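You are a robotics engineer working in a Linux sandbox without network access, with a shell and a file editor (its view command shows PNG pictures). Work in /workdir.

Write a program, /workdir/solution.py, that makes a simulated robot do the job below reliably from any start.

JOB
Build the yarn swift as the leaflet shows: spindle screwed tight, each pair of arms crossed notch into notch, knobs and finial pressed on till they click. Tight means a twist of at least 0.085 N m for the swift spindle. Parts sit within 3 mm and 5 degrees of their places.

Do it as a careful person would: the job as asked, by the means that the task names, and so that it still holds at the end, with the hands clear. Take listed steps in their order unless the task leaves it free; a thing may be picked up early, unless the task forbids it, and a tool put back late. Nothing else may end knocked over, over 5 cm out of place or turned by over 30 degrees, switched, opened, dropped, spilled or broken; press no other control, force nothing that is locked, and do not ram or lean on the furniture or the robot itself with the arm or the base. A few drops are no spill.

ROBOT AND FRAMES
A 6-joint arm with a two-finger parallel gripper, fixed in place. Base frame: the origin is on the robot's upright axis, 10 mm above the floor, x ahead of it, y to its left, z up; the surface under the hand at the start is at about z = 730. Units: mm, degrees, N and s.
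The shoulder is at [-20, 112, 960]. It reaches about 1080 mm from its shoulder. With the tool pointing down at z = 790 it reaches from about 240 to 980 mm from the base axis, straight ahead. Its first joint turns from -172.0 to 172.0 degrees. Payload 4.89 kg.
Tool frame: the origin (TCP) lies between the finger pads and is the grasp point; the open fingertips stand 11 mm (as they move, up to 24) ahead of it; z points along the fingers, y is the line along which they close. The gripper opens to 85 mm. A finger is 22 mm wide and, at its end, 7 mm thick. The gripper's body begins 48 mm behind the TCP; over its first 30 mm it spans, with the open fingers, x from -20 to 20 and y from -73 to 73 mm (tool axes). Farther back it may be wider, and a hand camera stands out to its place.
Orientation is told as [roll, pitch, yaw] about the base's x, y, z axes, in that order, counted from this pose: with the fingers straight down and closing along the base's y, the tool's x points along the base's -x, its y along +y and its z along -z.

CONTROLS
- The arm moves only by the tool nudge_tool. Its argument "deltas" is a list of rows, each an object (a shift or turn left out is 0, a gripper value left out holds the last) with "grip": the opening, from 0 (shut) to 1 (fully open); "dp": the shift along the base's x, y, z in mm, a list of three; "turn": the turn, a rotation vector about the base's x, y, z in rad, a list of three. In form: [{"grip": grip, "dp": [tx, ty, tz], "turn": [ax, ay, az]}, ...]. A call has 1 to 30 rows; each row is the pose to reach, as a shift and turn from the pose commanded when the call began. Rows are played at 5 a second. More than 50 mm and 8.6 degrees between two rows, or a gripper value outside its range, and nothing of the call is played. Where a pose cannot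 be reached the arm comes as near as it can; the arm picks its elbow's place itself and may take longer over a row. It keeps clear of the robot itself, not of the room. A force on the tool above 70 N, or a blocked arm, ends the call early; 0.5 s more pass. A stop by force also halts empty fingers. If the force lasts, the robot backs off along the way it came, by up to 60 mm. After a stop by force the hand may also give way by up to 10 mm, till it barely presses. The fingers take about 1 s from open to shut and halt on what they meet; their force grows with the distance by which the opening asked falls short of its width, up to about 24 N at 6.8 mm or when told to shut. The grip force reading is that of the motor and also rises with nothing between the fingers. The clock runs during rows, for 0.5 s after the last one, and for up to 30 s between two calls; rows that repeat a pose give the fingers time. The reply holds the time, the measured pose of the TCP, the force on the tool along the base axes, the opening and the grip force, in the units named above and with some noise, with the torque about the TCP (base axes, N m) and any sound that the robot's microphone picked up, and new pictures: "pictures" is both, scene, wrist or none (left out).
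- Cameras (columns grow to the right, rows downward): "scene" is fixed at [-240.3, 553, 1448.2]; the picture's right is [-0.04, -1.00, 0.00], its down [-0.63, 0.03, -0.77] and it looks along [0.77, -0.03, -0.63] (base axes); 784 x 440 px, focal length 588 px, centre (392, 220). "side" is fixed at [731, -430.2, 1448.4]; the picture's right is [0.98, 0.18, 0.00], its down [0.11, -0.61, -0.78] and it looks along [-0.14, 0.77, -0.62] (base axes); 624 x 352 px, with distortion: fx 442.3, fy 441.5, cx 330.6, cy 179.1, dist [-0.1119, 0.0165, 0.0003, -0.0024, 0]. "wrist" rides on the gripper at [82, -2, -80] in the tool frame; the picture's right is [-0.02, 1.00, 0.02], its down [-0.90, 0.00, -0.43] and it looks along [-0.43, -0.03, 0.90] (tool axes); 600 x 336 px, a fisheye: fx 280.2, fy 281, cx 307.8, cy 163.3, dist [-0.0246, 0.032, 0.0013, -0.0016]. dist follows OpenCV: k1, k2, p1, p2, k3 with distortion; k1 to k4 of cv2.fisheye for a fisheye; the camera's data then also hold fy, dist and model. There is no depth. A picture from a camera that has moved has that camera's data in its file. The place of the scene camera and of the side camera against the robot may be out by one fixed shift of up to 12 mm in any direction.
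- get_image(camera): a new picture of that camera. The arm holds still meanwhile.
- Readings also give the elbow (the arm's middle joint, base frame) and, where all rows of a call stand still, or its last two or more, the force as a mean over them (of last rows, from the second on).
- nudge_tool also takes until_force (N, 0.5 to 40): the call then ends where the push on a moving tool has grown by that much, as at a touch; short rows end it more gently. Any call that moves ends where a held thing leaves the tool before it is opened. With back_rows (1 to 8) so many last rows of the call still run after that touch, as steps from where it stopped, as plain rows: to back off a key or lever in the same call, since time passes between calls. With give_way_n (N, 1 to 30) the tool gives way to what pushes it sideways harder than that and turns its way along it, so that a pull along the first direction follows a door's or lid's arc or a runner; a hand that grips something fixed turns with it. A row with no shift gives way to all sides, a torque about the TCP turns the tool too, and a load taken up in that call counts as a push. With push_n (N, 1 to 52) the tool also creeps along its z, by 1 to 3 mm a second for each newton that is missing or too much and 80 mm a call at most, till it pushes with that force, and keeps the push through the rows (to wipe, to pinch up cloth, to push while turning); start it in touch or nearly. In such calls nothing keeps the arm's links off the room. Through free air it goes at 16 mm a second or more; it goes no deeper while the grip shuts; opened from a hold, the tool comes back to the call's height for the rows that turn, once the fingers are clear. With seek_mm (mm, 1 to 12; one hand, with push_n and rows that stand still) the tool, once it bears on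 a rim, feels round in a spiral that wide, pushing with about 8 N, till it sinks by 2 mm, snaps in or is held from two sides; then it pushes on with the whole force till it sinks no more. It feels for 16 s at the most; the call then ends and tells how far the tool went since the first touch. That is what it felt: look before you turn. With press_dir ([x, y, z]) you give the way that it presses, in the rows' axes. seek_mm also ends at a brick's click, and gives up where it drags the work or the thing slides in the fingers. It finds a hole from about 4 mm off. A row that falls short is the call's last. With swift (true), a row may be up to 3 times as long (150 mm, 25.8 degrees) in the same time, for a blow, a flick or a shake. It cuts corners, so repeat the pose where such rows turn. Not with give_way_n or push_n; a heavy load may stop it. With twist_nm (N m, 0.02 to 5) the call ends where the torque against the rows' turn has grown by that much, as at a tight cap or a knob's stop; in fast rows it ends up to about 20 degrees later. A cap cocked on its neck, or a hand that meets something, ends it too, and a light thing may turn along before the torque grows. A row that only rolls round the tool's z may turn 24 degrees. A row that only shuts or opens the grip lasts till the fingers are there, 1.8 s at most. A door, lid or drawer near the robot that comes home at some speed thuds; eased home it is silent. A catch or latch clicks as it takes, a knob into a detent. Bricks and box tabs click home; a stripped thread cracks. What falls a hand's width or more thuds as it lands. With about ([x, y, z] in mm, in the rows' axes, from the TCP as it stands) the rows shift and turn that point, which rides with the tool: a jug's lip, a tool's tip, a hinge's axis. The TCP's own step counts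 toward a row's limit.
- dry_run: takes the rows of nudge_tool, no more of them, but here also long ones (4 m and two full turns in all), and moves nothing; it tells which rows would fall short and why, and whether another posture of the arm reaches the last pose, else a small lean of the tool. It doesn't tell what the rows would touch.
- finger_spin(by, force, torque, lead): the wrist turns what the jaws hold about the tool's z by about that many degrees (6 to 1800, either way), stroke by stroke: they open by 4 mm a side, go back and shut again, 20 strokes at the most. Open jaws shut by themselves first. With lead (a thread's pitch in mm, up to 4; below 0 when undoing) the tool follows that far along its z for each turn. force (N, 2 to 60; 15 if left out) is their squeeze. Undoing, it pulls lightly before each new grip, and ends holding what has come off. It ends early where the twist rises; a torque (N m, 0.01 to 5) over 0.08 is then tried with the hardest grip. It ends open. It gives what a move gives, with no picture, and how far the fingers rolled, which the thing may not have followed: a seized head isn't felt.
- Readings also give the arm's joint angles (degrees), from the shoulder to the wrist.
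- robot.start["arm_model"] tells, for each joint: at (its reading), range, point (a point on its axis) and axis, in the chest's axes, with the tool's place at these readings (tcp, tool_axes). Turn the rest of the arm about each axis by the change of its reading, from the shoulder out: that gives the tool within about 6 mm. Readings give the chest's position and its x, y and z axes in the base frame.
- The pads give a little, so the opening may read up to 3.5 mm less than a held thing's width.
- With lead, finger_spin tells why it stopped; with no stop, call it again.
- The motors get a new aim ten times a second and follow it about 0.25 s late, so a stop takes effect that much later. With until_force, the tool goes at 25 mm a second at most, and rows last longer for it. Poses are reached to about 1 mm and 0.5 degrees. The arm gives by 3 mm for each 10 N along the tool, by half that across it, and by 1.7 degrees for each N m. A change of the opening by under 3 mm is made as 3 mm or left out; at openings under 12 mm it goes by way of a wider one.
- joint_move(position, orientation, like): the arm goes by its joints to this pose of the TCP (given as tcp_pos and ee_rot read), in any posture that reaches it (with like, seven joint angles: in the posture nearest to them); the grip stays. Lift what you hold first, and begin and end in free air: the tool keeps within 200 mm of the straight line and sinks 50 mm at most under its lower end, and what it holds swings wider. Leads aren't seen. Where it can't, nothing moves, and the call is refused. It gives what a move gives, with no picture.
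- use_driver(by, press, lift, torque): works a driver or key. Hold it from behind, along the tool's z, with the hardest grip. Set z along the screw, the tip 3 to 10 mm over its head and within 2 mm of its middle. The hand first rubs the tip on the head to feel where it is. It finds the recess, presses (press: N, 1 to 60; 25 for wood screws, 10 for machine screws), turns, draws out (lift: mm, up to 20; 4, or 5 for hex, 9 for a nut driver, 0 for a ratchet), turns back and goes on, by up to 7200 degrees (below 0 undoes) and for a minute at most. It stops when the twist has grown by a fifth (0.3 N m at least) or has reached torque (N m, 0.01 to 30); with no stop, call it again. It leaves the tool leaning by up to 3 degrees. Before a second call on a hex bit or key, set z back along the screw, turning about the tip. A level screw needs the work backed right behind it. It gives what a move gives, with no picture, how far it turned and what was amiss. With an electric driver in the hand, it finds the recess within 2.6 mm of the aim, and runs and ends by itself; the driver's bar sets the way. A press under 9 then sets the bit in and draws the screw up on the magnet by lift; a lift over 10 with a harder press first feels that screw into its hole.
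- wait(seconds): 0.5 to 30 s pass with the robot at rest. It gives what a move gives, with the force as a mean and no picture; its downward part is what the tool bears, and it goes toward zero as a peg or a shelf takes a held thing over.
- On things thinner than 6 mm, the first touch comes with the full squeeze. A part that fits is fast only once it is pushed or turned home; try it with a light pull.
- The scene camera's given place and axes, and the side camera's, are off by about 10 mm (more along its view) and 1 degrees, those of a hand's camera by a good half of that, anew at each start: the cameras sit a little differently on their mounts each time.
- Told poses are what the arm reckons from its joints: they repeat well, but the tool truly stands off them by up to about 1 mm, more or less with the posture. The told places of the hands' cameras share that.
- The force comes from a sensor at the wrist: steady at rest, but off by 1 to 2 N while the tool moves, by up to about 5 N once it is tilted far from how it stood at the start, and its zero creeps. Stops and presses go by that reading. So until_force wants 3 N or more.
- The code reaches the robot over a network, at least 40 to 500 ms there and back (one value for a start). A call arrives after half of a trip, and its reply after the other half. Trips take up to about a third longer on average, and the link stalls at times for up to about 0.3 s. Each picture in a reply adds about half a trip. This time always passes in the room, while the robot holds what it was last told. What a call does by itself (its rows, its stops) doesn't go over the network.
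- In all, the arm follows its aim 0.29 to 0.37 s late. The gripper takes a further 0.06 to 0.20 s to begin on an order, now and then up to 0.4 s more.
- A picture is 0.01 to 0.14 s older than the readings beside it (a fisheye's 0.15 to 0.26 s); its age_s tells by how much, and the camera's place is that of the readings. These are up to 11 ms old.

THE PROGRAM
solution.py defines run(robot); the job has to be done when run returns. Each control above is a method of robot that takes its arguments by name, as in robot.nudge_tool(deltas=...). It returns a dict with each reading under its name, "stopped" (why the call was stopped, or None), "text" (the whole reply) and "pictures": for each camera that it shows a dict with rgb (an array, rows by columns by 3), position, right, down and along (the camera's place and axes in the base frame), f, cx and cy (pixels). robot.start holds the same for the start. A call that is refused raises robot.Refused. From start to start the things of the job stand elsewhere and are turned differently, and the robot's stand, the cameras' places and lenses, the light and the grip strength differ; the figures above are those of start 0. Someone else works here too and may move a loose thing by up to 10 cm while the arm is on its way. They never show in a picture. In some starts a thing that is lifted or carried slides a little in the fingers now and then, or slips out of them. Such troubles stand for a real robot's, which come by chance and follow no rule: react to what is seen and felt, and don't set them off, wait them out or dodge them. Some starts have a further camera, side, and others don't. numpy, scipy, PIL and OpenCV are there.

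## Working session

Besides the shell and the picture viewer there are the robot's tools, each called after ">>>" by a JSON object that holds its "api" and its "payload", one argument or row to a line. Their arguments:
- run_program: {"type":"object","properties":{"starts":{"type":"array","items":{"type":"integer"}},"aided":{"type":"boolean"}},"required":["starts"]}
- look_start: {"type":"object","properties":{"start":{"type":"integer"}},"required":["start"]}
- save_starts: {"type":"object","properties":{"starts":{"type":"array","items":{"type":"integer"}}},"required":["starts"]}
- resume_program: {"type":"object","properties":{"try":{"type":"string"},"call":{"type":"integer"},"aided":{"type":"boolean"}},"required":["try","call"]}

Start 0 reads:
time: 0.0
tcp_pos: [387.6, 398.5, 1076.7]
ee_rot: [0.0, 0.0, -0.1]
contact_force: [0.0, 0.0, 0.0]
wrist_torque: [0.0, 0.0, 0.0]
width: 85.1
grasp_force: 0.1
joint angles: [35.6, 1.6, 0.0, 98.1, 99.7, 90.0, 35.6]
elbow: [66.2, 13.0, 1385.1]
chest position: [0.1, -0.2, 960.0]
chest axes: [[1.0, -0.0003, 0.0], [0.0003, 1.0, 0.0], [0.0, 0.0, 1.0]]
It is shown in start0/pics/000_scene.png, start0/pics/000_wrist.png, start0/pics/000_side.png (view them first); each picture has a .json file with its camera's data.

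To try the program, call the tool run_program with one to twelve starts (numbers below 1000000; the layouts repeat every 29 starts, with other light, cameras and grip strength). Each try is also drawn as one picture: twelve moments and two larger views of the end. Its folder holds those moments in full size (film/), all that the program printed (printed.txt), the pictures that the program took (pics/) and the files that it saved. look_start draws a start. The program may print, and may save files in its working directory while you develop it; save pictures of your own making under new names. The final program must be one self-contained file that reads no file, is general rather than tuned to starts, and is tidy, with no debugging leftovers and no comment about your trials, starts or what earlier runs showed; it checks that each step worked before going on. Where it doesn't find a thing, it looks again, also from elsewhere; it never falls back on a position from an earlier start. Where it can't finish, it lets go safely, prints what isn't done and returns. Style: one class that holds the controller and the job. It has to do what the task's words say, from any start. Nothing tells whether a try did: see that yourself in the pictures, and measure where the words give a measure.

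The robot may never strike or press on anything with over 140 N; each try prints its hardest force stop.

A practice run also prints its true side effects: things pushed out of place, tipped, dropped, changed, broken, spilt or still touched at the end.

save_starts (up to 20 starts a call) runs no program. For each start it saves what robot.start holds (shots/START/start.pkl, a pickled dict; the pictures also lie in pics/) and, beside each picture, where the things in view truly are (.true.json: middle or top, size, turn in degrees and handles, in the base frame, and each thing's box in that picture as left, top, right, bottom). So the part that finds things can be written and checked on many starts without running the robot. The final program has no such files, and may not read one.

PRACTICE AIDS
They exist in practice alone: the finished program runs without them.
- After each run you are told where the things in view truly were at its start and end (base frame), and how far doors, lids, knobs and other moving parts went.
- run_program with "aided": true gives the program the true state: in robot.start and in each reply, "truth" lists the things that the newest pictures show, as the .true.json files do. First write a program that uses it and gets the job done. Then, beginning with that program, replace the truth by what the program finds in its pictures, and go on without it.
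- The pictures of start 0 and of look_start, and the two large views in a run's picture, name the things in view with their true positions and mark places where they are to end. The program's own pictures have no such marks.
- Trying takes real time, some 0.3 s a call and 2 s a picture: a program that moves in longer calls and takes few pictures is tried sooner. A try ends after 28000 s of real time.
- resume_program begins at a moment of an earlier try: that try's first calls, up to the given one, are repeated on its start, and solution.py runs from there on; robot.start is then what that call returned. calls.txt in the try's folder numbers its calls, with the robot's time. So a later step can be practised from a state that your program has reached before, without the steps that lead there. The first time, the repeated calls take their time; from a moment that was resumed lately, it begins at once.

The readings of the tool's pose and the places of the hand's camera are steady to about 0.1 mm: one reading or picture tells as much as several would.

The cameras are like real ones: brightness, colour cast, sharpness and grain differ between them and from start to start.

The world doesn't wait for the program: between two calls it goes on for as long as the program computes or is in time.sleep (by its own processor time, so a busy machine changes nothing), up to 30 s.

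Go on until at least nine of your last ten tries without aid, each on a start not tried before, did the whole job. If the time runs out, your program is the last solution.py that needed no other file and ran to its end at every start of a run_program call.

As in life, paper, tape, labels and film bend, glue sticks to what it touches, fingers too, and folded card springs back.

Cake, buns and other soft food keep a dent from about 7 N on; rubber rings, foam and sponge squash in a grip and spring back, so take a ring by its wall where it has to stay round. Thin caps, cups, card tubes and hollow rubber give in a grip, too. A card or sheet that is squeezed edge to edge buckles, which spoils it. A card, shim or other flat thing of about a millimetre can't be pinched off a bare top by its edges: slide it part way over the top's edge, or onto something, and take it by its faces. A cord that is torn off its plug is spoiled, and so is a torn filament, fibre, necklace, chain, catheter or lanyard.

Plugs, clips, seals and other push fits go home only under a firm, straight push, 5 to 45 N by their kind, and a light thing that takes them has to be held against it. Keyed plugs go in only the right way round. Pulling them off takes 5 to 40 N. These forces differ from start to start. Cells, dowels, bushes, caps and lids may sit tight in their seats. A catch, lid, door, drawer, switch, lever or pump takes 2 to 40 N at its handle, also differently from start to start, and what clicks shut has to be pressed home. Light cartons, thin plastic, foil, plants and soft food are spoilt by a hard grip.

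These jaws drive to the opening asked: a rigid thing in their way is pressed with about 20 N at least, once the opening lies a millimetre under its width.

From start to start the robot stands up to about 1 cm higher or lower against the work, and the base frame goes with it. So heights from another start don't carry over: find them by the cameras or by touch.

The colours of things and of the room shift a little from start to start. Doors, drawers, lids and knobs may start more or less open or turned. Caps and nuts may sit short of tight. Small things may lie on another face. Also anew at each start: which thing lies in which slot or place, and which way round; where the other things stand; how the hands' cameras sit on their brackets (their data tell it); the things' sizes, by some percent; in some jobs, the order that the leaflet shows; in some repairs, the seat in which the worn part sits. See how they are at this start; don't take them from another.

```bash
cd /workdir; ls -laR . | head -50; cat start0/pics/*.json; nproc; free -g; python3 -c "import cv2, scipy, numpy; print(cv2.__version__, scipy.__version__, numpy.__version__)"
```

```text
.:
total 16
drwxr-xr-x  4 agent agent 4096 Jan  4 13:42 .
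drwxr-xr-x 22 root  root  4096 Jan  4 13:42 ..
drwxr-xr-x  2 agent agent 4096 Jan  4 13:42 pics
drwxr-xr-x  3 agent agent 4096 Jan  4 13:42 start0

./pics:
total 8
drwxr-xr-x 2 agent agent 4096 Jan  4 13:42 .
drwxr-xr-x 4 agent agent 4096 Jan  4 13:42 ..

./start0:
total 12
drwxr-xr-x 3 agent agent 4096 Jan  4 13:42 .
drwxr-xr-x 4 agent agent 4096 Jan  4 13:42 ..
drwxr-xr-x 2 agent agent 4096 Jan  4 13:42 pics

./start0/pics:
total 1216
drwxr-xr-x 2 agent agent   4096 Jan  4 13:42 .
drwxr-xr-x 3 agent agent   4096 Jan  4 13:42 ..
-rw-r--r-- 1 agent agent    196 Jan  1  1970 000_scene.json
-rw-r--r-- 1 agent agent 529668 Jan  1  1970 000_scene.png
-rw-r--r-- 1 agent agent    274 Jan  1  1970 000_side.json
-rw-r--r-- 1 agent agent 373255 Jan  1  1970 000_side.png
-rw-r--r-- 1 agent agent    273 Jan  1  1970 000_wrist.json
-rw-r--r-- 1 agent agent 312666 Jan  1  1970 000_wrist.png
{"position": [-240.3, 553.0, 1448.2], "right": [-0.044, -0.999, 0.0], "down": [-0.6319, 0.0279, -0.7745], "along": [0.7738, -0.0341, -0.6325], "f": 587.8, "cx": 392.0, "cy": 220.0, "age_s": 0.094}{"position": [731.0, -430.2, 1448.4], "right": [0.9832, 0.1824, 0.0], "down": [0.1136, -0.6124, -0.7824], "along": [-0.1427, 0.7692, -0.6228], "f": 442.3, "cx": 330.6, "cy": 179.1, "fy": 441.5, "dist": [-0.1119, 0.0165, 0.0003, -0.0024, 0], "model": "radial", "age_s": 0.08}{"position": [305.7, 395.7, 1156.4], "right": [0.018, 0.9995, -0.0247], "down": [0.9029, -0.0056, 0.4299], "along": [0.4295, -0.0301, -0.9026], "f": 280.2, "cx": 307.8, "cy": 163.3, "fy": 281.0, "dist": [-0.0246, 0.032, 0.0013, -0.0016], "model": "fisheye", "age_s": 0.188}2
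               total        used        free      shared  buff/cache   available
Mem:               3           0           3           0           0           3
Swap:              0           0           0
4.12.0 1.16.1 2.3.5
```

View /workdir/start0/pics/000_scene.png

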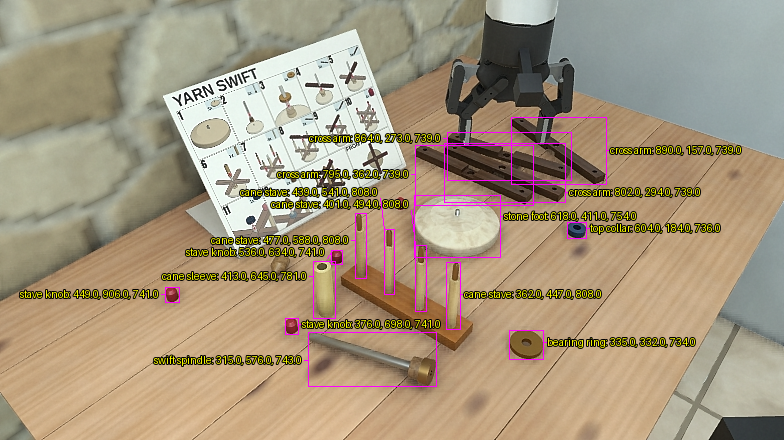

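View /workdir/start0/pics/000_wrist.png

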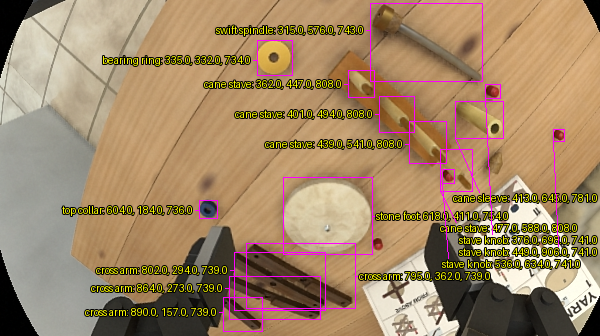

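View /workdir/start0/pics/000_side.png

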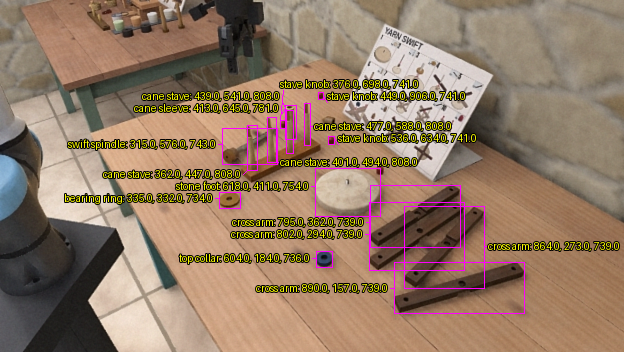

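>>> {"api": "save_starts", "payload": {
  "starts": [0,1,2,3,4,5,6,7,8,9,10,11,12,13,14,15,16,17,18,19]
}}

```text
shots/0: start.pkl, pics/000_scene.true.json, pics/000_wrist.true.json, pics/000_side.true.json
shots/1: start.pkl, 
shots/2: start.pkl, pics/000_scene.true.json, pics/000_wrist.true.json, pics/000_side.true.json
shots/3: start.pkl, pics/000_scene.true.json, pics/000_wrist.true.json, pics/000_side.true.json
shots/4: start.pkl, 
shots/5: start.pkl, pics/000_scene.true.json, pics/000_wrist.true.json, pics/000_side.true.json
shots/6: start.pkl, 
shots/7: start.pkl, 
shots/8: start.pkl, pics/000_scene.true.json, pics/000_wrist.true.json, pics/000_side.true.json
shots/9: start.pkl, 
shots/10: start.pkl, 
shots/11: start.pkl, pics/000_scene.true.json, pics/000_wrist.true.json, pics/000_side.true.json
shots/12: start.pkl, 
shots/13: start.pkl, 
shots/14: start.pkl, pics/000_scene.true.json, pics/000_wrist.true.json, pics/000_side.true.json
shots/15: start.pkl, 
shots/16: start.pkl, pics/000_scene.true.json, pics/000_wrist.true.json, pics/000_side.true.json
shots/17: start.pkl, pics/000_scene.true.json, pics/000_wrist.true.json, pics/000_side.true.json
shots/18: start.pkl, 
shots/19: start.pkl, 
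```

```bash
cd /workdir; ls -R shots/0 shots/1 shots/4; cat shots/0/pics/000_scene.true.json; echo; python3 -c "
import pickle
s=pickle.load(open('shots/0/start.pkl','rb'))
for k,v in s.items():
    if k=='pictures':
        for c,p in v.items(): print(c,{a:(b if a!='rgb' else b.shape) for a,b in p.items()})
    else: print(k,v)
"
```

```text
shots/0:
pics
start.pkl

shots/0/pics:
000_scene.json
000_scene.png
000_scene.true.json
000_side.json
000_side.png
000_side.true.json
000_wrist.json
000_wrist.png
000_wrist.true.json

shots/1:
pics
start.pkl

shots/1/pics:
000_scene.json
000_scene.png
000_side.json
000_side.png
000_wrist.json
000_wrist.png

shots/4:
pics
start.pkl

shots/4/pics:
000_scene.json
000_scene.png
000_side.json
000_side.png
000_wrist.json
000_wrist.png
{"time_s": 0.0, "things": [{"name": "stone foot", "centre": [618.0, 411.0, 754.0], "size": [162.0, 162.0, 47.0], "yaw": 1.0, "tilt": 0, "foot_top_z": [730.0, 777.0], "box": [414, 195, 500, 257]}, {"name": "bearing ring", "centre": [335.0, 332.0, 734.0], "size": [51.0, 51.0, 8.0], "yaw": 158.0, "tilt": 0, "foot_top_z": [730.0, 738.0], "box": [509, 330, 543, 359]}, {"name": "cross arm", "centre": [795.0, 362.0, 739.0], "size": [283.0, 28.0, 18.0], "yaw": 49.0, "tilt": 0, "foot_top_z": [730.0, 748.0], "box": [415, 145, 533, 205]}, {"name": "cross arm", "centre": [802.0, 294.0, 739.0], "size": [283.0, 28.0, 18.0], "yaw": 49.0, "tilt": 180, "foot_top_z": [730.0, 748.0], "box": [444, 143, 565, 202]}, {"name": "cross arm", "centre": [864.0, 273.0, 739.0], "size": [283.0, 28.0, 18.0], "yaw": 57.0, "tilt": 0, "foot_top_z": [730.0, 748.0], "box": [447, 132, 571, 180]}, {"name": "cross arm", "centre": [890.0, 157.0, 739.0], "size": [283.0, 28.0, 18.0], "yaw": 28.0, "tilt": 180, "foot_top_z": [730.0, 748.0], "box": [511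, 117, 606, 184]}, {"name": "cane sleeve", "centre": [413.0, 645.0, 781.0], "size": [27.0, 27.0, 101.0], "yaw": 75.0, "tilt": 0, "foot_top_z": [730.0, 831.0], "box": [313, 261, 335, 318]}, {"name": "cane stave", "centre": [362.0, 447.0, 808.0], "size": [15.0, 15.0, 147.0], "yaw": -44.0, "tilt": 0, "foot_top_z": [734.0, 882.0], "box": [446, 262, 460, 329]}, {"name": "cane stave", "centre": [401.0, 494.0, 808.0], "size": [15.0, 15.0, 147.0], "yaw": -51.0, "tilt": 0, "foot_top_z": [734.0, 882.0], "box": [415, 245, 426, 311]}, {"name": "cane stave", "centre": [439.0, 541.0, 808.0], "size": [15.0, 15.0, 147.0], "yaw": 135.0, "tilt": 0, "foot_top_z": [734.0, 882.0], "box": [384, 229, 394, 294]}, {"name": "cane stave", "centre": [477.0, 588.0, 808.0], "size": [15.0, 15.0, 147.0], "yaw": -180.0, "tilt": 0, "foot_top_z": [734.0, 882.0], "box": [355, 213, 366, 278]}, {"name": "top collar", "centre": [604.0, 184.0, 736.0], "size": [34.0, 34.0, 12.0], "yaw": 148.0, "tilt": 0, "foot_top_z": [730.0, 742.0], "box": [567, 222, 586, 238]}, {"name": "swift spindle", "centre": [315.0, 576.0, 743.0], "size": [38.0, 38.0, 203.0], "yaw": 66.0, "tilt": 94, "foot_top_z": [718.0, 769.0], "box": [308, 332, 436, 386]}, {"name": "stave knob", "centre": [376.0, 698.0, 741.0], "size": [19.0, 19.0, 21.0], "yaw": -54.0, "tilt": 0, "foot_top_z": [730.0, 751.0], "box": [285, 318, 298, 334]}, {"name": "stave knob", "centre": [449.0, 906.0, 741.0], "size": [19.0, 19.0, 21.0], "yaw": -44.0, "tilt": 0, "foot_top_z": [730.0, 751.0], "box": [165, 287, 179, 302]}, {"name": "stave knob", "centre": [536.0, 634.0, 741.0], "size": [19.0, 19.0, 21.0], "yaw": 62.0, "tilt": 0, "foot_top_z": [730.0, 751.0], "box": [331, 250, 342, 264]}]}
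stopped None
text time: 0.0
tcp_pos: [387.6, 398.5, 1076.7]
ee_rot: [0.0, 0.0, -0.1]
contact_force: [0.0, 0.0, 0.0]
wrist_torque: [0.0, 0.0, 0.0]
width: 85.1
grasp_force: 0.1
joint angles: [35.6, 1.6, 0.0, 98.1, 99.7, 90.0, 35.6]
elbow: [66.2, 13.0, 1385.1]
chest position: [0.1, -0.2, 960.0]
chest axes: [[1.0, -0.0003, 0.0], [0.0003, 1.0, 0.0], [0.0, 0.0, 1.0]]
time 0.0
tcp_pos [387.6, 398.5, 1076.7]
ee_rot [0.0, 0.0, -0.1]
contact_force [0.0, 0.0, 0.0]
wrist_torque [0.0, 0.0, 0.0]
width 85.1
grasp_force 0.1
joint angles [35.6, 1.6, 0.0, 98.1, 99.7, 90.0, 35.6]
elbow [66.2, 13.0, 1385.1]
chest position [0.1, -0.2, 960.0]
chest axes [[1.0, -0.0003, 0.0], [0.0003, 1.0, 0.0], [0.0, 0.0, 1.0]]
scene {'position': array([-240.3,  553. , 1448.2]), 'right': array([-0.044, -0.999,  0.   ]), 'down': array([-0.6319,  0.0279, -0.7745]), 'along': array([ 0.7738, -0.0341, -0.6325]), 'f': 587.8, 'cx': 392.0, 'cy': 220.0, 'age_s': 0.094, 'rgb': (440, 784, 3)}
wrist {'position': array([ 305.7,  395.7, 1156.4]), 'right': array([ 0.018 ,  0.9995, -0.0247]), 'down': array([ 0.9029, -0.0056,  0.4299]), 'along': array([ 0.4295, -0.0301, -0.9026]), 'f': 280.2, 'cx': 307.8, 'cy': 163.3, 'fy': 281.0, 'dist': array([-0.0246,  0.032 ,  0.0013, -0.0016]), 'model': 'fisheye', 'age_s': 0.188, 'rgb': (336, 600, 3)}
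side {'position': array([ 731. , -430.2, 1448.4]), 'right': array([0.9832, 0.1824, 0.    ]), 'down': array([ 0.1136, -0.6124, -0.7824]), 'along': array([-0.1427,  0.7692, -0.6228]), 'f': 442.3, 'cx': 330.6, 'cy': 179.1, 'fy': 441.5, 'dist': array([-0.1119,  0.0165,  0.0003, -0.0024,  0.    ]), 'model': 'radial', 'age_s': 0.08, 'rgb': (352, 624, 3)}
arm_model {'at': [35.55, 1.6, 0.0, 98.13, 99.75, 90.02, 35.59], 'range': [[-170.0, 170.0], [-95.0, 112.0], [0.0, 0.0], [2.0, 164.0], [-66.0, 273.0], [-170.0, 170.0], [-175.0, 175.0]], 'point': [[60.0, 0.0, 0.0], [-20.2, 112.3, 0.0], [-20.2, 112.3, 0.0], [65.6, 12.6, 424.8], [379.9, 237.3, 358.6], [306.1, 340.6, 358.6], [387.5, 398.7, 258.6]], 'axis': [[0.0, 0.0, 1.0], [-0.5815, 0.8136, 0.0], [0.0, 0.0, 0.0], [-0.5815, 0.8136, 0.0], [0.5815, -0.8136, 0.0], [-0.8136, -0.5815, -0.0003], [0.0004, -0.0002, -1.0]], 'slides': [False, False, False, False, False, False, False], 'tcp': [387.5, 398.7, 116.6], 'tool_axes': [[-1.0, 0.0007, -0.0004], [0.0007, 1.0, -0.0002], [0.0004, -0.0002, -1.0]]}
```

>>> {"api": "save_starts", "payload": {
  "starts": [20,21,22,23,24,25,26,27,28]
}}

```text
shots/20: start.pkl, 
shots/21: start.pkl, pics/000_scene.true.json, pics/000_wrist.true.json, pics/000_side.true.json
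shots/22: start.pkl, 
shots/23: start.pkl, 
shots/24: start.pkl, 
shots/25: start.pkl, 
shots/26: start.pkl, 
shots/27: start.pkl, pics/000_scene.true.json, pics/000_wrist.true.json, pics/000_side.true.json
shots/28: start.pkl, 
```

```bash
cd /workdir; mkdir -p v; python3 -c "
import cv2, numpy as np, os
for g in range(3):
    ims=[]
    for i in range(g*10,g*10+10):
        if i<29:
            im=cv2.imread(f'shots/{i}/pics/000_scene.png')
            print(i, im.shape, os.listdir(f'shots/{i}/pics'))
            im=cv2.resize(im,(784,440))
            cv2.putText(im,str(i),(10,30),0,1,(0,0,255),2)
        else: im=np.zeros((440,784,3),np.uint8)
        ims.append(im)
    M=np.vstack([np.hstack(ims[k*2:k*2+2]) for k in range(5)])
    cv2.imwrite(f'v/m{g}.png',M)
" | cut -c1-60
```

```text
0 (440, 784, 3) ['000_wrist.true.json', '000_scene.png', '00
1 (440, 784, 3) ['000_scene.png', '000_wrist.json', '000_sce
2 (440, 784, 3) ['000_wrist.true.json', '000_scene.png', '00
3 (440, 784, 3) ['000_wrist.true.json', '000_scene.png', '00
4 (440, 784, 3) ['000_scene.png', '000_wrist.json', '000_sce
5 (440, 784, 3) ['000_wrist.true.json', '000_scene.png', '00
6 (440, 784, 3) ['000_scene.png', '000_wrist.json', '000_sce
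7 (440, 784, 3) ['000_scene.png', '000_wrist.json', '000_sce
8 (440, 784, 3) ['000_wrist.true.json', '000_scene.png', '00
9 (440, 784, 3) ['000_scene.png', '000_wrist.json', '000_sce
10 (440, 784, 3) ['000_scene.png', '000_wrist.json', '000_sc
11 (440, 784, 3) ['000_wrist.true.json', '000_scene.png', '0
12 (440, 784, 3) ['000_scene.png', '000_wrist.json', '000_sc
13 (440, 784, 3) ['000_scene.png', '000_wrist.json', '000_sc
14 (440, 784, 3) ['000_wrist.true.json', '000_scene.png', '0
15 (440, 784, 3) ['000_scene.png', '000_wrist.json', '000_sc
16 (440, 784, 3) ['000_wrist.true.json', '000_scene.png', '0
17 (440, 784, 3) ['000_wrist.true.json', '000_scene.png', '0
18 (440, 784, 3) ['000_scene.png', '000_wrist.json', '000_sc
19 (440, 784, 3) ['000_scene.png', '000_wrist.json', '000_sc
20 (440, 784, 3) ['000_scene.png', '000_wrist.json', '000_sc
21 (440, 784, 3) ['000_wrist.true.json', '000_scene.png', '0
22 (440, 784, 3) ['000_scene.png', '000_wrist.json', '000_sc
23 (440, 784, 3) ['000_scene.png', '000_wrist.json', '000_sc
24 (440, 784, 3) ['000_scene.png', '000_wrist.json', '000_sc
25 (440, 784, 3) ['000_scene.png', '000_wrist.json', '000_sc
26 (440, 784, 3) ['000_scene.png', '000_wrist.json', '000_sc
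27 (440, 784, 3) ['000_wrist.true.json', '000_scene.png', '0
28 (440, 784, 3) ['000_scene.png', '000_wrist.json', '000_sc
```

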